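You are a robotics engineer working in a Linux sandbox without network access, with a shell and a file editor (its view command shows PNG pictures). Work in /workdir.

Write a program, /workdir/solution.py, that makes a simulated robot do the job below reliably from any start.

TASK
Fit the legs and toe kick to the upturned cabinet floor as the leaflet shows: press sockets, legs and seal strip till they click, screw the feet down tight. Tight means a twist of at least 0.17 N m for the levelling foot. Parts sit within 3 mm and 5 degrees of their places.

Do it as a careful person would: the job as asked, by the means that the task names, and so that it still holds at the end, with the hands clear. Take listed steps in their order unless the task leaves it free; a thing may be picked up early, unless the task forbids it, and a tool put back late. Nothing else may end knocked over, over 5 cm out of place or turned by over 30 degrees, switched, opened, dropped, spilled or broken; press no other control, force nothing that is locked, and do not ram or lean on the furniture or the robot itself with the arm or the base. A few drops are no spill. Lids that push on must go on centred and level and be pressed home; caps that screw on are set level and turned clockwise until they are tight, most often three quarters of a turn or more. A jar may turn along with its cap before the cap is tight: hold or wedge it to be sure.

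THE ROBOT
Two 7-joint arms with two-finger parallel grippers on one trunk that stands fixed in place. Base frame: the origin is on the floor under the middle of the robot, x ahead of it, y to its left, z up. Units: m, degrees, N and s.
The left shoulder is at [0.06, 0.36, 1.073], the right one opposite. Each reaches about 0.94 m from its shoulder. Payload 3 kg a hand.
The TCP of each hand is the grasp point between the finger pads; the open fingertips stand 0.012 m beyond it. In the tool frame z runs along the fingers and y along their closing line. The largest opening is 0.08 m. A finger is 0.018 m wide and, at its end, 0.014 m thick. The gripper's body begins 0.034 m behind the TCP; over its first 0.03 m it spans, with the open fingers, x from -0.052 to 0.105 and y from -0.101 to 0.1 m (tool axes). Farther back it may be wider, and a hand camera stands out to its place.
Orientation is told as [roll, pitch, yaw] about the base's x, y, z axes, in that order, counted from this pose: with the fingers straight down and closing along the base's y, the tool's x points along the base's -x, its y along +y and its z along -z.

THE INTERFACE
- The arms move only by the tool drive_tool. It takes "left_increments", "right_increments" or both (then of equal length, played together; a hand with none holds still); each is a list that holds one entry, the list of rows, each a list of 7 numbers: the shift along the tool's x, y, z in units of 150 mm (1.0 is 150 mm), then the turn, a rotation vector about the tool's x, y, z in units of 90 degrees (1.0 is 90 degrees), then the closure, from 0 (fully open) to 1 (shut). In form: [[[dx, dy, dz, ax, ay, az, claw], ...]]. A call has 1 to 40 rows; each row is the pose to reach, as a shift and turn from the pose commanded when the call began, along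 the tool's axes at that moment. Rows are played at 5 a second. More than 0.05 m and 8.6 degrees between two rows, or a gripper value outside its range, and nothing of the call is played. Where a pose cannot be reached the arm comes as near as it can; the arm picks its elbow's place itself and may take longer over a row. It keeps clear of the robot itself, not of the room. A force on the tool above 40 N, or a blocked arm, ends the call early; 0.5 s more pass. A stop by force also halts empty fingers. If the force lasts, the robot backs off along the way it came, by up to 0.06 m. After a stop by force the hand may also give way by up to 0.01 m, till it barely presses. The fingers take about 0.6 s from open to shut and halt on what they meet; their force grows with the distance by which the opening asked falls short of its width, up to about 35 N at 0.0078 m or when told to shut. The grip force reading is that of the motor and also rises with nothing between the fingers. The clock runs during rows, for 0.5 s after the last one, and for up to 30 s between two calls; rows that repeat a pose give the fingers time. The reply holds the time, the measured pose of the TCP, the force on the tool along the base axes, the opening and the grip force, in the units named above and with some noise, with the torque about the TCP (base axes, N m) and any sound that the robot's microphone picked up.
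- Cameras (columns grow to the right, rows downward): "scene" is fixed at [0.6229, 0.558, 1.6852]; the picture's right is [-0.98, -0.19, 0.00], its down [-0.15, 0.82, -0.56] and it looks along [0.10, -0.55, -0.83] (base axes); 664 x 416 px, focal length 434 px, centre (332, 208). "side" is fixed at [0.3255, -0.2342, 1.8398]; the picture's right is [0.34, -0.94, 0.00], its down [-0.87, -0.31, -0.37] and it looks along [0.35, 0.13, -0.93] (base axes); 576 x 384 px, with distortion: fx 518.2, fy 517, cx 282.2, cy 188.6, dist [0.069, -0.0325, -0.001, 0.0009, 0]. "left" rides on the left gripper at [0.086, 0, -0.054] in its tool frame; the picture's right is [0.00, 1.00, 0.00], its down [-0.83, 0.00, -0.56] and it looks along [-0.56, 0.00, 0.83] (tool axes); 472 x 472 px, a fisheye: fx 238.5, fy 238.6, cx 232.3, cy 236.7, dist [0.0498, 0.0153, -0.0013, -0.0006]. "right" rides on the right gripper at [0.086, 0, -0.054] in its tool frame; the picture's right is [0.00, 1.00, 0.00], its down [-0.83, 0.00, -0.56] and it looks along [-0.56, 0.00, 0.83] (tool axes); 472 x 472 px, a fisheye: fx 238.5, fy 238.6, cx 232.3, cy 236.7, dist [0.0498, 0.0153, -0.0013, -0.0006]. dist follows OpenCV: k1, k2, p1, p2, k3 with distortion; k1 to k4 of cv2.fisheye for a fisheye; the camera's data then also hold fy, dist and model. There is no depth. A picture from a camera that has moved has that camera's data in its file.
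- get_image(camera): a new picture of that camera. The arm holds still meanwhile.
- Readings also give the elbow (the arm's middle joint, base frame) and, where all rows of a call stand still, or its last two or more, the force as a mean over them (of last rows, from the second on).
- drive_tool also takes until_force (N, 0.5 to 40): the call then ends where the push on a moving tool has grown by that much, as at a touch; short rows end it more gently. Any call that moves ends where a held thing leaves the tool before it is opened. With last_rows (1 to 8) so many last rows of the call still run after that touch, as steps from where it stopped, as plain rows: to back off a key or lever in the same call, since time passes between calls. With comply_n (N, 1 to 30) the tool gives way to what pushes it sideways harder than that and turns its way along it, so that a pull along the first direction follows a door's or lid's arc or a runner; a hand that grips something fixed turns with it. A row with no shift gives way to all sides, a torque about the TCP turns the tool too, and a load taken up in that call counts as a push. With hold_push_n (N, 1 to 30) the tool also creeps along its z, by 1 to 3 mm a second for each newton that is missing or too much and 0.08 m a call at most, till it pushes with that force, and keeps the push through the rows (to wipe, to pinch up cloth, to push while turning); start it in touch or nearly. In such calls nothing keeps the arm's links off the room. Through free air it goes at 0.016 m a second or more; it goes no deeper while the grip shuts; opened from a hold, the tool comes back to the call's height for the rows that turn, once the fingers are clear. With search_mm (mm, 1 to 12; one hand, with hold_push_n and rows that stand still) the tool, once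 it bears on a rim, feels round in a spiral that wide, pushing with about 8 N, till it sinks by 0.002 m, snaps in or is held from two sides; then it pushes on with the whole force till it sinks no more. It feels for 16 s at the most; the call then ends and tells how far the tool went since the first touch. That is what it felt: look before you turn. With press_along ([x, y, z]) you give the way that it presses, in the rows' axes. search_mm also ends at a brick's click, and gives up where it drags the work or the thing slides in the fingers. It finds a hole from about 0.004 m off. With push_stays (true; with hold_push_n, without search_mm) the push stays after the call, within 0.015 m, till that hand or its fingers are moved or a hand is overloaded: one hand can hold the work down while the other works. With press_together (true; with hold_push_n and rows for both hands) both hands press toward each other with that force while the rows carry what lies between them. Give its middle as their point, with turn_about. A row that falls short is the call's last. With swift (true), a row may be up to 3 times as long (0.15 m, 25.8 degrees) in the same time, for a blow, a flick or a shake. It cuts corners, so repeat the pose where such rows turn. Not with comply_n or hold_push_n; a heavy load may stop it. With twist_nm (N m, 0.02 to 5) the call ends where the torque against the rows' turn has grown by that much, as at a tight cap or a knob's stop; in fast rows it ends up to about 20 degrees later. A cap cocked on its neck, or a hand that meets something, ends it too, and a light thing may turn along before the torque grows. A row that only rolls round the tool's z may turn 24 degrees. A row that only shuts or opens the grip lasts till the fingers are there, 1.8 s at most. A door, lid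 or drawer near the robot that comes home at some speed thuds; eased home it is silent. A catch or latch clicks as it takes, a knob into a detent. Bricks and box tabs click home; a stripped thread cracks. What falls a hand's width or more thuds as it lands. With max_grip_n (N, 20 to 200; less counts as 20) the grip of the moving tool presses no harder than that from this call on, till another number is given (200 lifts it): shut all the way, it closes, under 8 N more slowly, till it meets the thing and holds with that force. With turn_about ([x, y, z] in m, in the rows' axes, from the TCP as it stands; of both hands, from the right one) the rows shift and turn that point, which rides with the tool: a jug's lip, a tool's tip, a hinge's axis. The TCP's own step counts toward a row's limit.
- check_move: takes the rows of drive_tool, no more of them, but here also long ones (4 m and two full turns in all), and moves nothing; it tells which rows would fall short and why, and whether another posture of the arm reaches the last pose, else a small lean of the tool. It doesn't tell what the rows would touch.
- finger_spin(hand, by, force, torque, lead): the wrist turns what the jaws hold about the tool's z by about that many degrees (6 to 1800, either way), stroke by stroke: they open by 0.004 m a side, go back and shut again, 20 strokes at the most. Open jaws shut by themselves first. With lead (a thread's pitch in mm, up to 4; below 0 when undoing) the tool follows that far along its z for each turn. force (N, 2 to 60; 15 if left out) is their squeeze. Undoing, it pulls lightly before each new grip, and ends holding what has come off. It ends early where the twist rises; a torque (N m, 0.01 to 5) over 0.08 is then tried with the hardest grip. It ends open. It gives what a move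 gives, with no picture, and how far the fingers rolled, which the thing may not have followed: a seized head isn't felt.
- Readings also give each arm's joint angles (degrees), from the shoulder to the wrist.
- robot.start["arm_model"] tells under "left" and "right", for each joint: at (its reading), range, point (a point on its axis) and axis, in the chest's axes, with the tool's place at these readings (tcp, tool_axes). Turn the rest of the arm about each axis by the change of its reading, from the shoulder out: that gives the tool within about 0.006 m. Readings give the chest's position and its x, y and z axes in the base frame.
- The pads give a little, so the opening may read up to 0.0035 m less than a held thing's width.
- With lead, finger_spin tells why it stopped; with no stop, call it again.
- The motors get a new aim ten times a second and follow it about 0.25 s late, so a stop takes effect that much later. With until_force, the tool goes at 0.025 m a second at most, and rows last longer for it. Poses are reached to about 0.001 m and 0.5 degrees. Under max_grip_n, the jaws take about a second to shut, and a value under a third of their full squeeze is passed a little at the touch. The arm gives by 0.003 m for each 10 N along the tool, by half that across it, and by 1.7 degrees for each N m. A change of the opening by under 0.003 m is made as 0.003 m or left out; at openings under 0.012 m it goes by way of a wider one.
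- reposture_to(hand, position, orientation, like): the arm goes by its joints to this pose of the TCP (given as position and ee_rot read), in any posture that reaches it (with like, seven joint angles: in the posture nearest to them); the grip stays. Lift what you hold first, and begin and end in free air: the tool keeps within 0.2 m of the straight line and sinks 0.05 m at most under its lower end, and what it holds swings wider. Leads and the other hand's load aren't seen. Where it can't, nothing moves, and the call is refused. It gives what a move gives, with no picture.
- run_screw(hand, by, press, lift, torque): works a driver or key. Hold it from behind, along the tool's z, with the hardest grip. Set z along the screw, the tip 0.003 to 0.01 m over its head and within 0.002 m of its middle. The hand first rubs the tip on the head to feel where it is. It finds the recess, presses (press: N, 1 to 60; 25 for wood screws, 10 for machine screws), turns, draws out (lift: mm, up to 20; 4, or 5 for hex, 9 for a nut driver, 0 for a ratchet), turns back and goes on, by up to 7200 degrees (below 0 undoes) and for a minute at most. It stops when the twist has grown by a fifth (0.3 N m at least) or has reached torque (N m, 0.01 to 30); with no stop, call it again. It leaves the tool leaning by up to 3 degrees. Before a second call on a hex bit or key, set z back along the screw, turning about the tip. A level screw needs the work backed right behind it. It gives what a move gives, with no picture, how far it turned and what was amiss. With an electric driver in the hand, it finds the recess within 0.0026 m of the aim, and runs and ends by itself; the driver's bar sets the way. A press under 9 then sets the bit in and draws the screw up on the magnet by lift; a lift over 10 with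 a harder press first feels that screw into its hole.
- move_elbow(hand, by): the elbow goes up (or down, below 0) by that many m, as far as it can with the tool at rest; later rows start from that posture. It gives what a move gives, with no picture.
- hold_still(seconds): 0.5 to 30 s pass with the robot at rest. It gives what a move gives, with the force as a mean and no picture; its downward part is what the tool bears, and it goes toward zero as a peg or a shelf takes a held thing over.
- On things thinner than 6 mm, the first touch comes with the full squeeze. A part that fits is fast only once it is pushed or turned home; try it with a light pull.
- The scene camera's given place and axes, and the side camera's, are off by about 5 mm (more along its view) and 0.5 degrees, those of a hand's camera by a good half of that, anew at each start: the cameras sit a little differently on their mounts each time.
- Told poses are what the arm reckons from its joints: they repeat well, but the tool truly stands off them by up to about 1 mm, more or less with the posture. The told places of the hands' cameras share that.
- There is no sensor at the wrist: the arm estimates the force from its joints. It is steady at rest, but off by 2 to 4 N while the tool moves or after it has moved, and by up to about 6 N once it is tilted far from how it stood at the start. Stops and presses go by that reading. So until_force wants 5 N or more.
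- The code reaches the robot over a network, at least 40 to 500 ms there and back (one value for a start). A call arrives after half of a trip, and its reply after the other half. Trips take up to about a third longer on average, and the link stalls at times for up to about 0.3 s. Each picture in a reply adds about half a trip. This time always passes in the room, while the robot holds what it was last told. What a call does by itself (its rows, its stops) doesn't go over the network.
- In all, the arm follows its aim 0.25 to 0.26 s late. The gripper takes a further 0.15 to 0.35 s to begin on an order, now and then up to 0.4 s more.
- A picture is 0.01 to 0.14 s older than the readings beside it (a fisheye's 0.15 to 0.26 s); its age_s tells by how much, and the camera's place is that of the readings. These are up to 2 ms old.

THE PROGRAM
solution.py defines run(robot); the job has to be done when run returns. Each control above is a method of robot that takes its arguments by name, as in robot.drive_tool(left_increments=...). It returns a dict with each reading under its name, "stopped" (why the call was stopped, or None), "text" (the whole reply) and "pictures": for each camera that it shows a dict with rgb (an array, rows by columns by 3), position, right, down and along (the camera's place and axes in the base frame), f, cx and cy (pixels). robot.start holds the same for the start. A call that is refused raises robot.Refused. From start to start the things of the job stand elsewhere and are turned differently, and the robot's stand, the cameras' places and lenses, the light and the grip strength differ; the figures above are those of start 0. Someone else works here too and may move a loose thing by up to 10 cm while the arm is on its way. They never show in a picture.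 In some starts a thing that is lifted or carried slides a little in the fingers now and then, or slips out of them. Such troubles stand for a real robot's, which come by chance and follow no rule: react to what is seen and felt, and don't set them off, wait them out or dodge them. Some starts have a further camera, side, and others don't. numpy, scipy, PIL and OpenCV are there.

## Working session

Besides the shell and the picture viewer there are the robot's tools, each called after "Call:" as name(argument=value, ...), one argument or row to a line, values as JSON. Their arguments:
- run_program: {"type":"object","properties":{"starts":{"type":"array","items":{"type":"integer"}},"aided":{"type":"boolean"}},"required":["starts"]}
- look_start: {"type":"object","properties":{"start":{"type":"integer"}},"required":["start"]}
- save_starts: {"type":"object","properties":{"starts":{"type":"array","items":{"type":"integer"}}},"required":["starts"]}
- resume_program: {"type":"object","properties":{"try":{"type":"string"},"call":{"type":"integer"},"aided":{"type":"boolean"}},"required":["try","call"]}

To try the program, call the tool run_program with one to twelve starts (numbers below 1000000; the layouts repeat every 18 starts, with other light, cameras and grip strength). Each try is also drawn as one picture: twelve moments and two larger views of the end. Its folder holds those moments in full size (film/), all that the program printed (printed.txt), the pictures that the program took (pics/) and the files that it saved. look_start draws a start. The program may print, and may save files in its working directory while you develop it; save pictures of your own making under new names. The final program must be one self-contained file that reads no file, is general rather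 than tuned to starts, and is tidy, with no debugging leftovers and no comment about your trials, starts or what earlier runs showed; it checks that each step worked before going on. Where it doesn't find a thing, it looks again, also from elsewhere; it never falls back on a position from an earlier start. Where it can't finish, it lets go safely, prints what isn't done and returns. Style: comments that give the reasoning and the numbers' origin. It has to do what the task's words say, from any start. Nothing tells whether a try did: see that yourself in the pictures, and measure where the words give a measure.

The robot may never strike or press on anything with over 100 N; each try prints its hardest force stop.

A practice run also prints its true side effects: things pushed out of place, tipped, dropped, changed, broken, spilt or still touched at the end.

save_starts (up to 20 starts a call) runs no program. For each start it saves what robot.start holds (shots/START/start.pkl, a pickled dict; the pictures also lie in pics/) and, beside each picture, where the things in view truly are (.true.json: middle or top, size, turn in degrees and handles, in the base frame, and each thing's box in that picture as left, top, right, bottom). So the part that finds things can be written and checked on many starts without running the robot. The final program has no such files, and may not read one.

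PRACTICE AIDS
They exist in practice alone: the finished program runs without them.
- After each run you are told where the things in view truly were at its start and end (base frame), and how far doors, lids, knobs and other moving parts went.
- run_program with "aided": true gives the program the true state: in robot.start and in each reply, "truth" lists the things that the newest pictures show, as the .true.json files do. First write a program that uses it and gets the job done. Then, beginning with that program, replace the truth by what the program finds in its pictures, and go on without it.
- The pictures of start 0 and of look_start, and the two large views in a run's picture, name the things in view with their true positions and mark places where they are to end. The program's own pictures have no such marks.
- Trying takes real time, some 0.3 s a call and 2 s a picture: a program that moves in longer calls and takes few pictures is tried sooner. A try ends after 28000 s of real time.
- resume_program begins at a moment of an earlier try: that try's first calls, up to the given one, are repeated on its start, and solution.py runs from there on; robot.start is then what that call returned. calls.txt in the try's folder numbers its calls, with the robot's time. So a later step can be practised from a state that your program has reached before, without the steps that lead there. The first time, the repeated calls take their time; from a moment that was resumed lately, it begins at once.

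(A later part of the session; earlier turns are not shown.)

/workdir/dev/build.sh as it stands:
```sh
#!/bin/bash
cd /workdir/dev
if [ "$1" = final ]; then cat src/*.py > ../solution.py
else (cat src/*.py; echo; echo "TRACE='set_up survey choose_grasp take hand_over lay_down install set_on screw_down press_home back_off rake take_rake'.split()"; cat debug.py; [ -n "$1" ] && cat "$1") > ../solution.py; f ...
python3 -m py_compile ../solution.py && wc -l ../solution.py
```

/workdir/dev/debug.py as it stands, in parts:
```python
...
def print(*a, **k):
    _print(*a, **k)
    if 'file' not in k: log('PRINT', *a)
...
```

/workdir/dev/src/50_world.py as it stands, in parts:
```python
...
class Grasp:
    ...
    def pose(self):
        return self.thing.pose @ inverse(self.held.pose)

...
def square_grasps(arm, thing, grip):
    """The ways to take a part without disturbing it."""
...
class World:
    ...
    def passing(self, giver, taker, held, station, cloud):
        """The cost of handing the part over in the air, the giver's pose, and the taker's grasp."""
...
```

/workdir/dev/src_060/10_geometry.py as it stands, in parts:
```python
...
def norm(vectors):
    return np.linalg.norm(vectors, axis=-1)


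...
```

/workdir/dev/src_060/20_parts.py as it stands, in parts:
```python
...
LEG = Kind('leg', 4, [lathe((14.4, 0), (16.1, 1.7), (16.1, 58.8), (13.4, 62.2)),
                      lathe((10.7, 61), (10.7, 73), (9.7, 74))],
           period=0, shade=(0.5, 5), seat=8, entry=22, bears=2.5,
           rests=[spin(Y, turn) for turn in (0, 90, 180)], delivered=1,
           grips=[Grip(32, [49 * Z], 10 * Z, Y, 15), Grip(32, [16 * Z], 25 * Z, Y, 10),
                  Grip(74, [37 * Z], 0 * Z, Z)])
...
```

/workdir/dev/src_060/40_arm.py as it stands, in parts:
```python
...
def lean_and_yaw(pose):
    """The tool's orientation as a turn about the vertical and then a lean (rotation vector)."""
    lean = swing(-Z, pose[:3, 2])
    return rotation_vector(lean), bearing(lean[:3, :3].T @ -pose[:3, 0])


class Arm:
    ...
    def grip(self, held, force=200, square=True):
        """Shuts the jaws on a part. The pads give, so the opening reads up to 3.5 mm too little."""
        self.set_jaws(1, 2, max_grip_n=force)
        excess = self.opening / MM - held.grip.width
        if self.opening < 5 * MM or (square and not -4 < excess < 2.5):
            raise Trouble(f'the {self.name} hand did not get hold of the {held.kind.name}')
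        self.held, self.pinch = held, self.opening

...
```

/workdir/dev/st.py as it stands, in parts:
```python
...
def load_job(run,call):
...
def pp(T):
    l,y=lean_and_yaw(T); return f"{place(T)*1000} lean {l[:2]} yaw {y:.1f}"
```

```bash
cd /workdir/dev; cat C T resume.sh st.py | head -80; ls ../runs/061_start136/*.pkl | grep -v '/v' | xargs -n1 basename | tr '\n' ' '; W=220 ./C 061_start136 325 375 | head -90
```

```text
#!/bin/bash
grep -v "genexpr\|fit tumbled" /workdir/runs/$1*/log.txt | awk -v a=${2:-0} -v b=${3:-99999} '{s=substr($0,2,4)+0; if(s>=a && s<=b) print}' | sed 's/  */ /g; s/stopped in row//; s/the force on the tool changed by as much as was asked.*/touch/' | cut -c1-${W:-230}
#!/bin/bash
# T run pattern before after : calls around the troubles
for n in $(grep "PRINT Trouble: .*$2" /workdir/runs/$1*/log.txt | cut -c2-5); do echo "--- $1 $n"; ./C $1 $((n-$3)) $((n+$4)) | sed "s/ J \[.*sw -*[0-9]*//; s/ T \[[^]]*\]//; s/'stops so far': '[^']*'//; s/spread.*seen/seen/"; done
#!/bin/bash
# resume.sh 025_start4 CALL [extra.py] : builds a solution that restores the job's state at that call
cd /workdir/dev
python3 - "$1" "$2" > /tmp/resume_extra.py <<'PY'
import sys,glob,base64,zlib
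d=open(glob.glob(f'/workdir/runs/{sys.argv[1]}*/s{sys.argv[2]}.pkl')[0],'rb').read()
print("import base64,zlib\nJob.set_up=lambda job:_restore(job,pickle.loads(zlib.decompress(base64.b64decode(%r))))"%base64.b64encode(zlib.compress(d)).decode())
PY
[ -n "$3" ] && cat "$3" >> /tmp/resume_extra.py
./build.sh /tmp/resume_extra.py
from tw import *
class FakeRobot:
    Refused=RuntimeError
    def __init__(s):
        s.start={'chest position':[0,0,1.0731]}
        for n in ('left','right'): s.start.update({n+'_position':np.array([0.6,0.56 if n=='left' else -0.43,1.02]),n+'_ee_rot':[0,0,0],n+'_opening':0.08})
def load_job(run,call):
    d=pickle.load(open(glob.glob(f'../runs/{run}*/s{call}.pkl')[0],'rb')); job=Job(FakeRobot())
    th=unth
    b=Bench.__new__(Bench); vars(b).update(d['bench']); w=job.world=World(b,Thing(LEAFLET,d['leaflet']))
    w.clutter=d['clutter']; w.loose=[th(t) for t in d['loose']]; w.fitted={(KN[k],st):KN[k].at(p) for (k,st),p in d['fitted'].items()}
    w.done={(KN[k],st) for k,st in d['done']}
    for a,e in zip(job.arms,d['arms']):
        vars(a).update(e); a.held=th(e['held'],True)
        a.readings[a.name+'_position']=place(a.aim)+a.drift; a.readings[a.name+'_ee_rot']=Rotation.from_matrix(a.aim[:3,:3]@DOWN[:3,:3]).as_euler('xyz',degrees=True); a.readings[a.name+'_opening']=a.pinch if a.held else (1-a.closure)*OPEN
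    job.active=getattr(job,d['active']); return job
def pp(T):
    l,y=lean_and_yaw(T); return f"{place(T)*1000} lean {l[:2]} yaw {y:.1f}"
s106.pkl s114.pkl s127.pkl s138.pkl s150.pkl s159.pkl s168.pkl s178.pkl s191.pkl s210.pkl s221.pkl s230.pkl s253.pkl s264.pkl s275.pkl s282.pkl s295.pkl s313.pkl s324.pkl s334.pkl s344.pkl s352.pkl s358.pkl s365.pkl s370.pkl s377.pkl s382.pkl s389.pkl s394.pkl s401.pkl s406.pkl s413.pkl s418.pkl s425.pkl s430.pkl s437.pkl s458.pkl s470.pkl s480.pkl s490.pkl s498.pkl s510.pkl s564.pkl s573.pkl s586.pkl s649.pkl s657.pkl s668.pkl s727.pkl s73.pkl s736.pkl s750.pkl s805.pkl s815.pkl s818.pkl s82.pkl s835.pkl s845.pkl s849.pkl s85.pkl s860.pkl s889.pkl s911.pkl world.pkl [ 325 648.5] . l 6 [700.1 74.6 854.3] [13.6, 1.1, -103.8] F [0.4, 0.2, -1.3] T [0.07, 0.05, -0.09] o 0.0397 0.1 J [ 33 38 -9 102 3 27 -80] Ey 0.23 sw -6 {'stops so far': '1, the hardest at 40 N'} 
[ 326 650.6] . l 6 [768.1 152.5 820.1] [24.1, 18.5, -134.1] F [0.4, -1.3, -1.9] T [0.22, -0.07, 0.05] o 0.0397 0.0 J [ 20 46 -5 102 -11 3 -110] Ey 0.27 sw -4 {'stops so far': '1, the hardest at 40 N'} 
[ 327 652.7] . l 6 [837.3 230. 807.5] [16.8, 44.2, -165.4] F [1.6, -1.3, 0.1] T [0.1, 0.29, 0.07] o 0.0397 0.1 J [ 15 58 -12 90 -28 -16 -129] Ey 0.3 sw -11 {'stops so far': '1, the hardest at 40 N'} 
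[ 328 654.2] . l 4 [848.2 243. 780.8] [12.2, 48.1, -172.2] F [3.3, 0.0, -1.4] T [0.21, 0.2, -0.12] o 0.0397 0.1 J [ 16 65 -16 84 -28 -20 -131] Ey 0.3 sw -15 {'stops so far': '1, the hardest at 40 N'} 
[ 329 654.2] look 49 left 
[ 330 655.7] . l 2 [858.3 242.9 771.2] [12.2, 48.1, -173.6] F [1.7, -1.5, 0.1] T [0.25, 0.07, 0.19] o 0.0397 0.1 J [ 12 68 -13 79 -31 -19 -132] Ey 0.31 sw -12 {'stops so far': '1, the hardest at 40 N'} 
[ 331 658.5] . l 10 {'until_force': 7} [892.2 236.9 742.4] [12.4, 48.1, -173.5] F [1.6, -0.6, 1.3] T [-0.03, 0.22, -0.01] o 0.0397 0.0 J [ 5 78 -3 61 -35 -10 -136] Ey 0.33 sw -3 {'stops so far': '1, the hardest at 40 N'}
[ 332 660.0] . l 2 {'max_grip_n': 200} [892.1 236.9 742.3] [12.4, 48.1, -173.5] F [2.3, 0.6, -1.1] T [0.04, 0.1, -0.05] o 0.0301 45.9 J [ 5 78 -3 61 -35 -10 -136] Ey 0.33 sw -3 {'stops so far': '1, the hardest at 40 N'} 
[ 333 661.7] . l 5 [892.1 236.5 777.9] [12.4, 48.1, -173.5] F [3.2, 0.9, -0.4] T [0.08, 0.37, -0.38] o 0.0301 45.5 J [ 5 72 -3 67 -36 -10 -134] Ey 0.33 sw -3 {'stops so far': '1, the hardest at 40 N'} 
[ 334 661.7] look 50 left HELD l leg err(tool) [-0.1 0.2 0.6] tilt 90 vs 90 yaw -1
[ 334 661.7] hold 50 leg moved [0.3 0.6 0. ] 0.3 sup 0.93
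[ 334 661.7] hold 50 leg moved [0.9 0.5 0.4] 2.6 sup 0.69
[ 334 661.7] ADVANCE leg 3
[ 334 661.7] > lay_down left 3
[ 334 661.7] > choose_grasp list function 3 100
[ 334 661.7] < choose_grasp Grasp(left leg180@[651.8 164.5 757.3] g1 [652.05 163.86 781.99] lean [9.06 4.23] yaw -65.0 cost 66) 13.9s 
[ 334 661.7] > choose_grasp list function 3 65.6745219748954
[ 334 661.7] < choose_grasp Grasp(left leg180@[651.8 164.5 757.3] g1 [652.05 163.86 781.99] lean [9.06 4.23] yaw -65.0 cost 66) 13.6s 
[ 334 661.7] > choose_grasp list function 3 65.67452197489538
[ 334 661.7] < choose_grasp None 14.3s 
[ 334 661.7] > choose_grasp list function 3 65.67452197489538
[ 334 661.7] < choose_grasp None 14.2s 
[ 334 661.7] > choose_grasp list function 3 65.67452197489538
[ 334 661.7] < choose_grasp None 12.7s 
[ 334 661.7] > choose_grasp list function 3 65.67452197489538
[ 334 661.7] < choose_grasp None 12.8s 
[ 334 661.7] > choose_grasp list function 3 65.67452197489538
[ 334 661.7] < choose_grasp None 14.0s 
[ 334 661.7] > choose_grasp list function 3 65.67452197489538
[ 334 661.7] < choose_grasp Grasp(left leg180@[651.8 144.5 757.3] g1 [652.05 143.86 781.99] lean [9.06 4.23] yaw -65.0 cost 66) 14.9s 
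[ 334 661.7] > choose_grasp list function 3 65.64817285488269
[ 334 661.7] < choose_grasp None 15.7s 
[ 334 661.7] > choose_grasp list function 3 65.64817285488269
[ 334 661.7] < choose_grasp None 16.3s 
[ 335 693.9] . l 6 [838.6 217.3 852.9] [29.3, 28.4, -153.0] F [2.9, -1.4, 0.4] T [0.46, 0.26, -0.01] o 0.0301 46.1 J [ -10 53 21 91 -29 0 -135] Ey 0.38 sw 16 {'stops so far': '1, the hardest at 40 N'} 
[ 336 695.2] . l move_elbow {'hand': 'left', 'by': 0.3} [838.8 217. 852.7] [29.3, 28.4, -153.0] F [2.6, -1.0, -0.3] T [0.16, 0.27, -0.12] o 0.0301 46.0 J [ -7 52 18 92 -15 -1 -146] Ey 0.37 sw 14 {'stops so far': '1, the 
[ 337 697.1] . l 6 [758.6 188.9 853.1] [32.0, -6.1, -135.0] F [1.4, -1.2, 0.1] T [0.37, 0.17, -0.19] o 0.0301 46.4 J [ -20 46 35 104 4 15 -136] Ey 0.41 sw 25 {'stops so far': '1, the hardest at 40 N'} 
[ 338 698.5] . l move_elbow {'hand': 'left', 'by': 0.3} [758.6 188.6 853.1] [32.0, -6.1, -135.1] F [1.5, 0.1, -0.6] T [0.09, -0.01, -0.1] o 0.0301 45.8 J [ -8 42 23 103 30 17 -153] Ey 0.36 sw 15 {'stops so far': '1, the 
[ 339 700.4] . l 6 [677.8 159.9 853.1] [12.8, -35.1, -110.3] F [4.0, -0.3, -0.9] T [0.16, 0.41, -0.48] o 0.0301 46.4 J [ -10 36 24 109 39 37 -129] Ey 0.37 sw 14 {'stops so far': '1, the hardest at 40 N'} 
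[ 340 702.1] . l 5 [651.1 150. 829.2] [-0.3, -41.2, -96.7] F [2.1, -0.3, -0.7] T [0.21, 0.1, -0.29] o 0.0301 45.9 J [ -10 38 24 109 42 42 -122] Ey 0.37 sw 15 {'stops so far': '1, the hardest at 40 N'} 
[ 341 706.5] . l 20 {'until_force': 5} [652.2 150.3 798.8] [-0.3, -41.1, -96.7] F [0.7, -0.8, 0.1] T [0.14, 0.01, -0.13] o 0.0301 46.4 J [ -9 42 23 108 43 40 -124] Ey 0.37 sw 15 {'stops so far': '1, the hardest at 40 N'}
[ 342 707.8] . l 5 {'until_force': 5} [652.1 150.1 798.8] [-0.3, -41.2, -96.7] F [0.8, -0.7, 0.5] T [0.13, 0.03, -0.15] o 0.0301 45.9 J [ -9 42 23 108 43 40 -124] Ey 0.37 sw 15 {'stops so far': '1, the hardest at 40 N'} 
[ 343 709.1] . l 1 [652.1 150. 798.7] [-0.3, -41.2, -96.7] F [0.9, -0.7, 0.3] T [0.13, 0.02, -0.12] o 0.0442 0.2 J [ -9 42 23 108 43 40 -124] Ey 0.37 sw 15 {'stops so far': '1, the hardest at 40 N'} 
[ 344 710.8] . l 5 [656.8 188.8 843.9] [-0.3, -41.2, -96.7] F [2.8, -0.5, -0.7] T [0.08, 0.05, -0.41] o 0.0442 0.1 J [ -12 36 22 110 42 46 -123] Ey 0.38 sw 13 {'stops so far': '1, the hardest at 40 N'} 
[ 344 710.8] < lay_down None 142.7s 
[ 344 710.8] ADVANCE leg 3
[ 344 710.8] found 
[ 344 710.8] > choose_grasp list function 3
[ 344 710.8] < choose_grasp Grasp(left leg180@[651.8 144.5 757.3] g1 [652.05 143.86 781.99] lean [9.06 4.23] yaw -65.0 cost 66) 16.6s 
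[ 344 710.8] > take Grasp(left leg180@[651.8 144.5 757.3] g1 [652.05 143.86 781.99] lean [9.06 4.23] yaw -65.0 cost 66)
[ 345 729.5] . l 6 [656.9 161.3 843.5] [-7.2, -14.7, -80.0] F [1.4, -0.4, -0.4] T [0.15, 0.13, -0.19] o 0.047 0.0 J [ 9 33 7 109 20 41 -81] Ey 0.31 sw 4 {'stops so far': '1, the hardest at 40 N'} 
[ 346 731.6] . l 7 [655.5 134.9 840.4] [0.3, 10.0, -64.9] F [2.0, -1.1, -1.0] T [0.27, 0.06, 0.01] o 0.047 0.1 J [ 30 36 -9 101 -2 50 -41] Ey 0.24 sw -5 {'stops so far': '1, the hardest at 40 N'} 
[ 347 731.6] look 51 left 
[ 348 733.1] . l 2 [655.3 137.5 825.8] [0.3, 10.0, -64.9] F [0.7, -1.2, -1.1] T [0.31, 0.0, 0.01] o 0.047 0.1 J [ 30 38 -9 101 -2 49 -41] Ey 0.24 sw -5 {'stops so far': '1, the hardest at 40 N'} 
[ 349 735.6] . l 9 {'until_force': 7} [651. 143.8 781.4] [0.2, 10.0, -64.9] F [2.9, -1.1, 0.5] T [0.21, 0.2, -0.07] o 0.047 0.0 J [ 29 42 -8 102 -2 44 -41] Ey 0.24 sw -6 {'stops so far': '1, the hardest at 40 N'} 
[ 350 737.1] . l 2 {'max_grip_n': 200} [651.4 143.9 781.9] [0.2, 10.0, -65.4] F [3.1, 0.1, 0.4] T [0.27, 0.33, 0.01] o 0.0318 46.0 J [ 29 42 -8 102 -2 44 -41] Ey 0.24 sw -6 {'stops so far': '1, the hardest at 40 N'} 
[ 351 738.9] . l 5 [651.5 144. 818. ] [0.2, 10.1, -65.4] F [3.0, -0.5, -0.5] T [0.19, 0.32, -0.07] o 0.0318 46.5 J [ 31 38 -10 102 -1 47 -42] Ey 0.24 sw -6 {'stops so far': '1, the hardest at 40 N'} 
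[ 352 738.9] look 52 left HELD l leg err(tool) [-0.6 0.3 0.4] tilt 180 vs 180 yaw 0
[ 352 738.9] hold 52 leg moved [-0.6 0.1 -0.2] 0.1 sup 0.95
[ 352 738.9] hold 52 leg moved [-0.7 0.1 -0.5] 0.4 sup 0.82
[ 352 738.9] ADVANCE leg 3
[ 352 738.9] > lay_down left 3
[ 352 738.9] > choose_grasp list function 3 100
[ 352 738.9] < choose_grasp Grasp(left leg180@[651.8 164.5 757.3] g1 [652.05 163.86 781.99] lean [9.06 4.23] yaw -65.0 cost 66) 15.2s 
[ 352 738.9] > choose_grasp list function 3 65.67452197489543
[ 352 738.9] < choose_grasp Grasp(left leg180@[651.8 164.5 757.3] g1 [652.05 163.86 781.99] lean [9.06 4.23] yaw -65.0 cost 66) 16.6s 
[ 352 738.9] > choose_grasp list function 3 65.6745219748954
[ 352 738.9] < choose_grasp None 16.4s 
[ 352 738.9] > choose_grasp list function 3 65.6745219748954
[ 352 738.9] < choose_grasp None 16.6s 
[ 352 738.9] > choose_grasp list function 3 65.6745219748954
[ 352 738.9] < choose_grasp None 15.1s 
[ 352 738.9] > choose_grasp list function 3 65.6745219748954
[ 352 738.9] < choose_grasp None 16.8s 
[ 352 738.9] > choose_grasp list function 3 65.6745219748954
[ 352 738.9] < choose_grasp None 17.0s 
[ 352 738.9] > choose_grasp list function 3 65.6745219748954
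[ 352 738.9] < choose_grasp Grasp(left leg180@[651.8 144.5 757.3] g1 [652.05 143.86 781.99] lean [9.06 4.23] yaw -65.0 cost 66) 18.1s 
[ 352 738.9] > choose_grasp list function 3 65.64817285488269
[ 352 738.9] < choose_grasp Grasp(left leg180@[651.8 144.5 757.3] g1 [652.05 143.86 781.99] lean [9.06 4.23] yaw -65.0 cost 66) 17.7s 
[ 352 738.9] > choose_grasp list function 3 65.64817285488267
[ 352 738.9] < choose_grasp None 17.5s 
[ 353 771.1] . l 6 [651.7 144.7 841.8] [-0.1, 9.9, -94.7] F [1.7, -0.9, -0.2] T [0.21, 0.21, -0.11] o 0.0318 45.6 J [ 27 33 -6 107 -9 44 -66] Ey 0.26 sw -3 {'stops so far': '1, the hardest at 40 N'} 
[ 354 772.4] . l 3 [651.5 144.8 812.1] [-0.2, 9.9, -95.3] F [0.8, -1.0, -0.6] T [0.27, 0.14, -0.14] o 0.0318 45.8 J [ 27 37 -6 106 -9 41 -66] Ey 0.25 sw -3 {'stops so far': '1, the hardest at 40 N'} 
[ 355 776.8] . l 20 {'until_force': 5} [651.9 144.6 781.9] [-0.2, 9.9, -95.3] F [1.6, -0.5, -0.2] T [0.23, 0.06, 0.0] o 0.0318 45.9 J [ 27 40 -5 105 -10 38 -65] Ey 0.25 sw -3 {'stops so far': '1, the hardest at 40 N'} ST
[ 356 778.1] . l 5 {'until_force': 5} [652. 144.5 781.9] [-0.2, 9.9, -95.3] F [1.8, -1.2, -0.1] T [0.29, 0.07, 0.06] o 0.0318 46.0 J [ 27 40 -5 105 -10 38 -65] Ey 0.25 sw -3 {'stops so far': '1, the hardest at 40 N'} STO
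[ 357 779.5] . l 1 [652.1 144.5 781.9] [-0.2, 9.9, -95.3] F [1.8, -1.1, -0.1] T [0.28, 0.07, 0.07] o 0.0458 0.0 J [ 27 40 -5 105 -10 38 -65] Ey 0.25 sw -3 {'stops so far': '1, the hardest at 40 N'} 
[ 358 781.0] . l 4 [650.3 134.5 841.2] [0.0, 9.9, -94.9] F [3.5, 0.2, -0.7] T [0.02, 0.37, -0.04] o 0.0458 0.1 J [ 27 34 -5 106 -10 44 -65] Ey 0.26 sw -3 {'stops so far': '1, the hardest at 40 N'} 
[ 358 781.0] < lay_down None 167.2s 
[ 358 781.0] ADVANCE leg 3
```

```bash
cd /workdir/dev; W=220 ./C 061_start127 366 396 | head -60
```

```text
[ 366 696.8] . r 6 [ 672.1 -275.3 955.8] [15.8, -27.1, 58.1] F [0.5, 2.2, -2.0] T [0.02, 0.14, 0.0] o 0.0441 0.1 J [ -7 20 8 111 36 54 -84] Ey -0.37 sw 3 
[ 367 698.7] . r 6 [ 654.5 -360. 1005.3] [12.5, -6.8, 27.4] F [-1.5, 0.9, 0.1] T [0.0, 0.04, -0.06] o 0.0441 0.1 J [ -3 12 -1 113 17 57 -41] Ey -0.37 sw 0 
[ 368 700.6] . r 7 [ 640.2 -430.5 1030.2] [-0.1, 0.1, 0.0] F [-0.2, 1.8, -1.3] T [-0.09, 0.12, 0.01] o 0.0441 0.1 J [ 0 8 -7 114 1 58 -8] Ey -0.37 sw -1 
[ 369 700.6] look 61 left HELD l leg err(tool) [ 7. 0. -5.4] tilt 68 vs 68 yaw -29
[ 369 700.6] hold 61 leg moved [ 7.4 0.8 -0.5] 0.4 sup 0.60
[ 369 700.6] hold 61 leg moved [ 6.1 0.9 -1.3] 1.1 sup 0.55
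[ 369 700.6] ADVANCE leg 2
[ 369 700.6] > install left 2 [643.75 2.89 798.11] lean [0.07 0.44] yaw -74.8 0
[ 369 700.6] > set_on left 2 [643.75 2.89 798.11] lean [0.07 0.44] yaw -74.8
[ 370 703.0] . l move_elbow {'hand': 'left', 'by': 0.3} [ 686.5 -128.5 862.9] [-1.3, -68.2, -89.1] F [-1.2, -0.7, 1.2] T [0.5, 0.08, 0.1] o 0.0309 35.9 J [ 14 57 23 79 76 43 -126] Ey 0.25 sw 19 
[ 371 704.9] . l 6 [666.8 -69.3 854.9] [-5.8, -36.9, -81.4] F [1.3, -1.2, -0.2] T [0.26, 0.34, -0.07] o 0.0309 36.5 J [ 27 44 5 91 52 37 -93] Ey 0.23 sw 4 
[ 372 707.1] . l 8 [643.8 2.2 832.4] [-0.3, 0.1, -75.0] F [-1.1, -1.9, 1.2] T [0.32, 0.06, -0.08] o 0.0309 36.1 J [ 49 43 -20 94 20 46 -55] Ey 0.17 sw -14 
[ 373 707.1] look 62 left HELD l leg err(tool) [ 0.1 -0.2 -6.1] tilt 1 vs 0 yaw -12
[ 373 707.1] hold 62 leg moved [-1.1 -0. -0.2] 4.7 sup 0.63
[ 373 707.1] hold 62 leg moved [-0.1 -0. 0. ] 0.6 sup 0.59
[ 373 707.1] fit sight_seat [62] 6 step [ 0.85 -0.49 -0.05 0. 0. -0.29] spread [0.13 0.19 0.21 0. 0. 0.09] seen 0.44 sup 0.93
[ 374 708.9] . l 2 [645. 2.4 831.8] [-0.7, 4.8, -75.0] F [-0.8, 0.1, 0.1] T [0.02, 0.04, -0.07] o 0.0309 35.8 J [ 50 46 -22 90 16 52 -52] Ey 0.17 sw -15 
[ 375 708.9] look 63 left HELD l leg err(tool) [ 1.3 -0.2 -5.8] tilt 5 vs 0 yaw -12
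[ 375 708.9] hold 63 leg moved [ 0.3 0.1 -0.1] 0.6 sup 0.67
[ 375 708.9] hold 63 leg moved [ 0.7 0. -0.3] 0.2 sup 0.63
[ 375 708.9] fit sight_seat [63] 6 step [ 0.04 0.33 0.43 0. 0. -0.01] spread [0.14 0.21 0.22 0. 0. 0.1 ] seen 0.44 sup 0.90
[ 376 712.5] . l 18 {'until_force': 6} [645.6 1.5 813.2] [-0.7, 5.5, -75.0] F [0.0, 0.3, -0.3] T [-0.12, 0.07, -0.02] o 0.0309 36.0 J [ 50 48 -22 88 17 52 -52] Ey 0.16 sw -17 STOP  13 (left hand): touch
[ 377 713.9] . l 9 {'until_force': 6} [645.6 1.7 813.2] [-0.7, 5.6, -75.0] F [0.6, 1.1, -1.0] T [0.02, 0.18, -0.02] o 0.0309 36.1 J [ 50 48 -22 88 17 52 -52] Ey 0.16 sw -17 STOP  4 (left hand): touch
[ 378 723.2] . l 10 {'hold_push_n': 10, 'search_mm': 4} [644.6 -0.8 802.3] [-0.2, 4.9, -74.2] F [1.1, -1.8, 0.8] T [0.05, 0.13, -0.02] o 0.0309 36.2 J [ 50 49 -21 89 17 50 -51] Ey 0.16 sw -16 {'the left tool went since t
[ 378 723.2] < set_on [644.79 2.24 797.51] lean [4.98 2.31] yaw -75.0 1.3s z 802.0
[ 378 723.2] > press_home left [644.79 2.24 797.51] lean [4.98 2.31] yaw -75.0
[ 379 725.8] . l 10 {'hold_push_n': 30} [644.3 -0.5 801.8] [0.1, 4.6, -74.0] F [-3.7, 1.0, 32.1] T [0.16, 0.34, 0.07] o 0.0309 36.0 J [ 50 49 -21 89 17 49 -51] Ey 0.16 sw -16 
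[ 380 726.9] . l 3 [644.4 -0.4 801.7] [0.1, 4.6, -74.0] F [-5.1, 2.0, 35.7] T [0.2, 0.36, 0.09] o 0.0309 36.1 J [ 50 49 -21 89 17 49 -51] Ey 0.16 sw -16 
[ 381 728.1] . l 3 [645.1 -0.4 801.6] [-0.1, 4.6, -74.0] F [-2.3, 0.9, 3.7] T [0.02, 0.18, -0.02] o 0.0309 35.8 J [ 49 49 -21 89 17 49 -51] Ey 0.16 sw -15 {'stops so far': '1, the hardest at 41 N'} STOP  3 (left hand): t
[ 382 729.7] . l 5 {'hold_push_n': 2} [645.1 -0.4 801.6] [-0.1, 4.7, -74.0] F [-2.2, 0.5, 2.5] T [0.04, 0.18, 0.02] o 0.0309 35.9 J [ 49 49 -21 89 17 49 -51] Ey 0.16 sw -15 {'stops so far': '1, the hardest at 41 N'} 
[ 382 729.7] PRINT Trouble: the leg did not click.
[ 382 729.7] > back_off
[ 383 730.7] . l move_elbow {'hand': 'left', 'by': 0.3} [645.1 -0.4 801.6] [-0.1, 4.7, -74.0] F [-1.0, 2.2, 2.3] T [-0.07, 0.22, -0.02] o 0.0309 35.7 J [ 43 47 -13 89 9 48 -46] Ey 0.18 sw -9 {'stops so far': '1, the hard
[ 384 731.9] . l 3 [645.3 -0.6 851.9] [0.1, 4.6, -74.0] F [1.9, -0.8, 0.4] T [0.07, 0.29, -0.14] o 0.0309 36.1 J [ 43 42 -13 90 7 52 -46] Ey 0.19 sw -9 {'stops so far': '1, the hardest at 41 N'} 
[ 384 731.9] ADVANCE leg 2
[ 384 731.9] > install left 2 [644.77 2.24 797.09] lean [4.98 2.29] yaw -75.1 0
[ 384 731.9] > set_on left 2 [644.77 2.24 797.09] lean [4.98 2.29] yaw -75.1
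[ 385 733.3] . l 4 [645.5 2.2 831.7] [-0.6, 5.4, -75.1] F [0.1, -2.0, 1.5] T [0.15, 0.16, 0.03] o 0.0309 36.0 J [ 43 44 -13 90 7 52 -47] Ey 0.18 sw -9 {'stops so far': '1, the hardest at 41 N'} 
[ 386 733.3] look 64 left HELD l leg err(tool) [ 1.3 -0.7 -5.7] tilt 6 vs 0 yaw -12
[ 386 733.3] hold 64 leg moved [ 0.3 -0.1 -0.4] 0.6 sup 0.70
[ 386 733.3] hold 64 leg moved [ 0.4 -0.1 0.5] 0.2 sup 0.61
[ 386 733.3] fit sight_seat [64] 6 step [-1.26 1.21 0.23 0. 0. 0.02] spread [0.15 0.17 0.21 0. 0. 0.09] seen 0.43 sup 0.91
[ 387 737.2] . l 19 {'until_force': 6} [644.7 2.3 812.9] [-0.7, 4.8, -75.1] F [1.4, -1.1, 0.4] T [0.11, 0.38, -0.03] o 0.0309 36.2 J [ 42 46 -12 90 8 49 -47] Ey 0.18 sw -8 {'stops so far': '1, the hardest at 41 N'} STOP 
[ 388 738.5] . l 9 {'until_force': 6} [644.6 2.3 813. ] [-0.7, 4.8, -75.1] F [1.2, -1.3, 0.6] T [0.05, 0.31, -0.08] o 0.0309 35.6 J [ 42 46 -12 90 8 49 -47] Ey 0.18 sw -8 {'stops so far': '1, the hardest at 41 N'} STOP  
[ 389 748.0] . l 10 {'hold_push_n': 10, 'search_mm': 4} [644.2 1.6 793.8] [0.1, 2.5, -74.7] F [1.5, -0.2, 3.1] T [0.01, 0.17, 0.03] o 0.0309 36.3 J [ 41 47 -10 92 8 44 -47] Ey 0.18 sw -7 {'the left tool went since the fi
[ 389 748.0] < set_on [643.62 3.37 797.03] lean [4.4 2.01] yaw -75.1 0.5s z 793.5
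[ 389 748.0] > press_home left [643.62 3.37 797.03] lean [4.4 2.01] yaw -75.1
[ 390 750.6] . l 10 {'hold_push_n': 30} [644.5 2.7 792.1] [0.0, 2.3, -74.6] F [-3.1, 5.1, 31.2] T [0.16, 0.56, -0.14] o 0.0309 36.1 J [ 40 47 -10 92 8 44 -47] Ey 0.19 sw -7 {'heard': 'snap', 'stops so far': '1, the harde
[ 391 752.1] . l 5 {'hold_push_n': 2} [644.5 2.7 792.1] [-0.1, 2.3, -74.6] F [2.5, 2.4, 0.6] T [-0.2, 0.24, -0.12] o 0.0309 35.9 J [ 40 47 -10 92 8 44 -47] Ey 0.19 sw -7 {'stops so far': '1, the hardest at 41 N'} 
[ 392 753.3] . l 1 [644. 2.4 791.3] [0.1, 2.5, -74.6] F [1.6, 1.0, 0.8] T [-0.15, 0.31, -0.07] o 0.0449 0.0 J [ 40 47 -10 92 8 44 -47] Ey 0.19 sw -7 {'stops so far': '1, the hardest at 41 N'} 
[ 393 754.7] . l 4 [644.8 -1. 851.5] [0.1, 2.5, -74.6] F [1.0, -0.1, 0.7] T [0.07, 0.1, -0.09] o 0.0449 0.0 J [ 41 41 -10 92 7 49 -46] Ey 0.2 sw -7 {'stops so far': '1, the hardest at 41 N'} 
[ 393 754.7] ADVANCE leg 3
[ 393 754.7] found 
[ 393 754.7] > choose_grasp list function 3
[ 393 754.7] > choose_grasp list function
[ 393 754.7] > choose_grasp list method
[ 393 754.7] < choose_grasp Grasp(left leg90@[933.5 252.4 736. ] g0 AWKWARD [907.21 257.9 742.41] lean [-15.06 -46.38] yaw 174.4 cost 34) 28.9s 
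[ 393 754.7] > take Grasp(left leg90@[933.5 252.4 736. ] g0 AWKWARD [907.21 257.9 742.41] lean [-15.06 -46.38] yaw 174.4 cost 34)
[ 394 785.6] . l 6 [702. 70.4 854. ] [11.8, 0.8, -103.9] F [-0.8, -2.9, -0.3] T [0.34, -0.07, -0.03] o 0.04 0.0 J [ 30 38 -6 100 1 30 -79] Ey 0.24 sw -4 {'stops so far': '1, the hardest at 41 N'} 
[ 395 787.4] . l 6 [772.4 155.5 819.7] [24.0, 14.4, -136.0] F [0.1, -0.8, -1.3] T [0.24, 0.07, 0.02] o 0.04 0.1 J [ 13 46 3 100 -8 6 -117] Ey 0.29 sw 2 {'stops so far': '1, the hardest at 41 N'} 
```

```bash
cd /workdir/dev; diff -rq src src_060; head -c 300 ../solution.py; tail -5 ../solution.py
```

```text
Files src/50_world.py and src_060/50_world.py differ
"""Fits sockets, legs, toe kick, feet and seal strip to the upturned cabinet floor, in the leaflet's order.

Only the hands' cameras are used. They are calibrated on the panel's peg holes, the parts are found by
colour, and their poses are measured by fitting the outlines of simple models to the edg_back = Job.back_off
def _newback(self):
    if not isinstance(sys.exc_info()[1], Trouble): log('BUG', traceback.format_exc()); _print('BUG', traceback.format_exc()[-400:])
    _back(self)
Job.back_off = _newback
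```

```bash
cd /workdir/dev; ./build.sh final; cat > t84.py <<'E'
from st import *
import time
job=load_job('061_start136',352); w=job.world; arm=job.left
print(job.misses, arm.held.pose.round(4), arm.held.grip.handles)
cloud=w.cloud()
t=time.time(); print(w.passing(arm,job.right,arm.held,3,cloud)[0], time.time()-t)
job2=load_job('061_start136',344); 
g=[g for g in square_grasps(job2.left, [t for t in job2.world.loose if t.kind is LEG][0], LEG.grips[1]) if abs(lean_and_yaw(g.pose)[1]+65)<2 and abs(norm(lean_and_yaw(g.pose)[0])-10)<1]
for x in g:
    print(pp(x.pose), x.held.pose.round(4)); r=w.passing(arm,job.right,x.held,3,cloud); print(r[0], r[1] is not None and (pp(r[1]), pp(r[2].pose)))
E
python3 t84.py 2>&1 | head -50; W=200 ./C 061_start136 425 470 | grep -v '\. l\|\. r\|choose_grasp list\|choose_grasp None' | head -50
```

```text
2290 ../solution.py
0 [[-0.75  0.63 -0.17  0.  ]
 [-0.64 -0.77 -0.    0.  ]
 [-0.13  0.11  0.98 -0.01]
 [ 0.    0.    0.    1.  ]] [array([ 0.,  0., 16.])]
inf 0.12878680229187012
[651.5  145.04 781.99] lean [-9.06 -4.23] yaw -65.0 [[-0.75  0.63  0.17 -0.  ]
 [-0.64 -0.77  0.    0.  ]
 [ 0.13 -0.11  0.98 -0.01]
 [ 0.    0.    0.    1.  ]]
inf False
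[652.05 143.86 781.99] lean [9.06 4.23] yaw -65.0 [[-0.75  0.63 -0.17  0.  ]
 [-0.64 -0.77  0.    0.  ]
 [-0.13  0.11  0.98 -0.01]
 [ 0.    0.    0.    1.  ]]
45.64635515864545 ('[687.61  -1.45 871.1 ] lean [-75.   0.] yaw -90.0', '[687.61 -41.56 868.22] lean [75. -0.] yaw 90.0')
[ 425 1124.1] look 64 left HELD l leg err(tool) [0.3 0.6 0.1] tilt 180 vs 180 yaw -9
[ 425 1124.1] hold 64 leg moved [-0.3 0.4 -0.6] 0.1 sup 0.92
[ 425 1124.1] hold 64 leg moved [-1.4 0.3 -0.3] 0.8 sup 0.77
[ 425 1124.1] ADVANCE leg 3
[ 425 1124.1] > lay_down left 3
[ 425 1124.1] < choose_grasp Grasp(left leg180@[651.8 164.5 757.3] g1 [652.05 163.86 781.99] lean [9.06 4.23] yaw -65.0 cost 66) 15.6s 
[ 425 1124.1] < choose_grasp Grasp(left leg180@[651.8 164.5 757.3] g1 [652.05 163.86 781.99] lean [9.06 4.23] yaw -65.0 cost 66) 14.1s 
[ 425 1124.1] < choose_grasp Grasp(left leg180@[651.8 144.5 757.3] g1 [652.05 143.86 781.99] lean [9.06 4.23] yaw -65.0 cost 66) 15.8s 
[ 430 1165.0] < lay_down None 152.2s 
[ 430 1165.0] ADVANCE leg 3
[ 430 1165.0] found 
[ 430 1165.0] < choose_grasp Grasp(left leg180@[651.8 144.5 757.3] g1 [652.05 143.86 781.99] lean [9.06 4.23] yaw -65.0 cost 66) 16.3s 
[ 430 1165.0] > take Grasp(left leg180@[651.8 144.5 757.3] g1 [652.05 143.86 781.99] lean [9.06 4.23] yaw -65.0 cost 66)
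[ 432 1182.8] look 65 left 
[ 437 1190.5] look 66 left HELD l leg err(tool) [-0.7 0.2 0.4] tilt 179 vs 180 yaw -9
[ 437 1190.5] hold 66 leg moved [-0.9 0.3 -0.4] 0.3 sup 0.95
[ 437 1190.5] hold 66 leg moved [-1. 0.2 -0.4] 0.5 sup 0.77
[ 437 1190.5] ADVANCE leg 3
[ 437 1190.5] > hand_over left [687.3 -1.66 870.21] lean [-74.87 -0. ] yaw -90.1 Grasp(right leg95@[687.6 -26. 868.3] g0 [687.62 -41.56 868.26] lean [74.87 -0. ] yaw 90.1 cost 0)
[ 447 1208.0] look 67 right HELD l leg err(tool) [ 0.6 -0.8 0.1] tilt 95 vs 95 yaw -1
[ 447 1208.0] hold 67 leg moved [ 0.4 -0.3 -0.1] 0.9 sup 0.87
[ 458 1226.4] look 68 right HELD r leg err(tool) [0.2 0.4 0.2] tilt 95 vs 96 yaw -1
[ 458 1226.4] hold 68 leg moved [-0.8 0.2 0.5] 0.4 sup 0.85
[ 458 1226.4] hold 68 leg moved [-2.1 0.2 4.1] 3.0 sup 0.69
[ 458 1226.4] ADVANCE leg 3
[ 458 1226.4] > install right 3 [ 643.97 -180.51 799.56] lean [-17.78 8.24] yaw 64.9 0
[ 458 1226.4] > set_on right 3 [ 643.97 -180.51 799.56] lean [-17.78 8.24] yaw 64.9
[ 463 1234.3] look 69 right HELD r leg err(tool) [ 0.7 -0.2 -0.5] tilt 1 vs 0 yaw 9
[ 463 1234.3] hold 69 leg moved [ 0.7 -0. -0.2] 0.4 sup 0.86
[ 463 1234.3] hold 69 leg moved [ 0.7 -0.1 0.4] 0.2 sup 0.61
[ 463 1234.3] fit sight_seat [69] 7 step [-0.23 0.09 0.06 0. 0. -0.02] spread [0.16 0.18 0.33 0. 0. 0.1 ] seen 0.33 sup 0.86
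[ 465 1240.8] < set_on [ 643.91 -179.98 799.26] lean [-17.42 8.15] yaw 64.8 0.4s z 800.0
[ 465 1240.8] > press_home right [ 643.91 -179.98 799.26] lean [-17.42 8.15] yaw 64.8
[ 470 1249.3] ADVANCE toe kick None
[ 470 1249.3] found 
[ 470 1249.3] < choose_grasp Grasp(right toe kick@[ 681.8 -394.4 760.3] g0 [ 682.63 -369.62 787.05] lean [0. 0.] yaw -1.9 cost 1) 0.3s 
[ 470 1249.3] > take Grasp(right toe kick@[ 681.8 -394.4 760.3] g0 [ 682.63 -369.62 787.05] lean [0. 0.] yaw -1.9 cost 1)
```

```bash
cd /workdir/dev; W=200 ./C 061_start127 336 366 | sed "s/ J \[.*sw -*[0-9]*//; s/ T \[[^]]*\]//" | head -60
```

```text
[ 336 620.1] look 58 left 
[ 336 620.1] < survey list 0.2s 
[ 336 620.1] found leg90@[933.5 252.4 736. ] 0.97
[ 336 620.1] found leg90@[804.6 560.2 736. ] 0.63
[ 336 620.1] > choose_grasp list function 2
[ 336 620.1] < choose_grasp Grasp(right leg90@[667.1 85.6 736. ] g1 [647.35 92.75 739.75] lean [0. 0.] yaw -19.8 cost 34) 4.2s 
[ 336 620.1] > take Grasp(right leg90@[667.1 85.6 736. ] g1 [647.35 92.75 739.75] lean [0. 0.] yaw -19.8 cost 34)
[ 337 651.5] . l 6 [ 713.6 353.9 1001.5] [2.7, 6.8, -53.9] F [0.8, -0.7, 0.3] o 0.0445 0.0 
[ 338 653.3] . l 6 [ 661.7 448.5 1012. ] [2.5, 2.6, -29.1] F [-0.4, -0.8, 0.7] o 0.0445 0.1 
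[ 339 655.1] . l 6 [ 609.4 543.9 1020.5] [0.4, 0.4, -4.2] F [0.2, -1.3, 0.6] o 0.0445 0.1 
[ 340 656.2] . l 3 [ 600.2 559.6 1020.1] [0.1, -0.3, 0.1] F [0.1, 0.4, 1.8] o 0.0445 0.1 
[ 341 658.1] . r 6 [ 641.5 -265.8 972.5] [-0.3, 0.2, -6.2] F [-1.2, 0.3, -0.8] o 0.0461 0.0 
[ 342 659.9] . r 6 [644.3 -69.7 885.3] [-0.1, 0.1, -13.6] F [-0.6, -2.3, 1.5] o 0.0461 0.1 
[ 343 661.8] . r 7 [647. 93.1 800.7] [0.3, 0.1, -19.7] F [-0.2, -1.3, 0.5] o 0.0461 0.0 
[ 344 661.8] look 59 right 
[ 345 663.1] . r 2 [647.3 92. 785.5] [0.3, 0.1, -19.7] F [1.0, 0.7, -0.9] o 0.0461 0.1 
[ 346 665.6] . r 10 {'until_force': 7} [647.6 92.4 739.9] [0.3, 0.1, -19.7] F [0.2, 1.7, 0.2] o 0.0461 0.2 
[ 347 667.0] . r 2 {'max_grip_n': 200} [647.6 92.2 739.8] [-0.2, -0.2, -19.7] F [0.2, 2.2, 0.7] o 0.0305 36.3 
[ 348 668.5] . r 5 [647.9 92. 776.3] [-0.2, -0.2, -19.7] F [1.1, 1.5, -1.0] o 0.0301 36.0 
[ 348 668.5] ADVANCE leg 2
[ 348 668.5] > hand_over right [ 686.77 -162.09 855.7 ] lean [45. 0.] yaw 90.0 Grasp(left leg45@[ 686.8 -144.6 867.9] g0 [ 686.77 -133.45 879.04] lean [-45. -0.] yaw -90.0 cost 0)
[ 349 670.5] . r 6 [658.2 26.2 821.2] [11.7, -1.8, 8.7] F [0.8, 3.0, -1.0] o 0.0301 36.0 
[ 350 672.3] . r 6 [669.9 -54.6 843.3] [19.2, -17.5, 40.9] F [-0.5, 0.8, 0.1] o 0.0301 35.7 
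[ 351 673.3] . r move_elbow {'hand': 'right', 'by': 0.3} [670.6 -55.1 843.4] [19.3, -17.5, 40.8] F [0.0, 0.7, -1.3] o 0.0301 36.2 
[ 352 675.1] . r 6 [ 682.7 -135. 866.2] [9.9, -39.5, 75.0] F [-1.9, 0.4, -3.1] o 0.0301 35.9 
[ 353 676.4] . r move_elbow {'hand': 'right', 'by': 0.3} [ 683. -135.5 866.4] [9.9, -39.4, 74.9] F [-0.8, 0.2, 0.1] o 0.0301 36.2 
[ 354 677.7] . r 4 [ 687.3 -162.3 855.2] [0.2, -45.1, 90.0] F [-0.4, 1.0, -1.3] o 0.0301 36.4 
[ 355 679.6] . l 6 [ 625.1 378.4 1005.2] [-11.7, -5.7, -25.7] F [-0.3, -0.1, 1.1] o 0.0445 0.1 
[ 356 681.3] . l 6 [656.4 160.9 983.1] [-16.0, -24.4, -55.0] F [-0.6, -0.6, 0.2] o 0.0445 0.1 
[ 357 683.5] . l 8 [687. -55.8 956.5] [-0.3, -44.9, -89.8] F [-0.9, -0.7, 0.7] o 0.0445 0.0 
[ 358 684.9] . l 4 [686.5 -97.8 914. ] [0.1, -45.0, -90.1] F [-2.2, -1.3, 0.1] o 0.0445 0.0 
[ 359 684.9] look 60 left HELD r leg err(tool) [ 3.8 0.2 18.1] tilt 68 vs 45 yaw -28
[ 359 684.9] hold 60 leg moved [6. 1.3 9.3] 23.3 sup 0.71
[ 360 686.6] . l move_elbow {'hand': 'left', 'by': 0.3} [686.4 -97.8 914.3] [0.1, -45.1, -90.1] F [-2.3, -1.3, 0.1] o 0.0445 0.0 
[ 361 688.2] . l 5 [686.4 -91.1 877.9] [-0.6, -68.5, -89.8] F [0.5, -0.6, -0.9] o 0.0445 0.1 
[ 362 690.6] . l 9 {'until_force': 7} [ 686.4 -128.1 862.8] [-0.7, -68.4, -89.8] F [0.8, -1.1, 2.4] o 0.0445 0.1 
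[ 363 692.4] . l 2 {'max_grip_n': 200} [ 686.9 -128.3 863.2] [-1.3, -68.2, -89.1] F [1.3, -1.1, 1.9] o 0.0309 36.2 
[ 364 693.6] . r 1 [ 687.2 -162.3 855.2] [0.2, -45.1, 90.1] F [-0.4, 1.5, 0.4] o 0.0441 0.1 
[ 365 695.0] . r 4 [ 687.5 -204.7 897.8] [0.0, -45.1, 90.1] F [-1.5, 0.0, 0.0] o 0.0441 0.0 
[ 366 696.8] . r 6 [ 672.1 -275.3 955.8] [15.8, -27.1, 58.1] F [0.5, 2.2, -2.0] o 0.0441 0.1 
```

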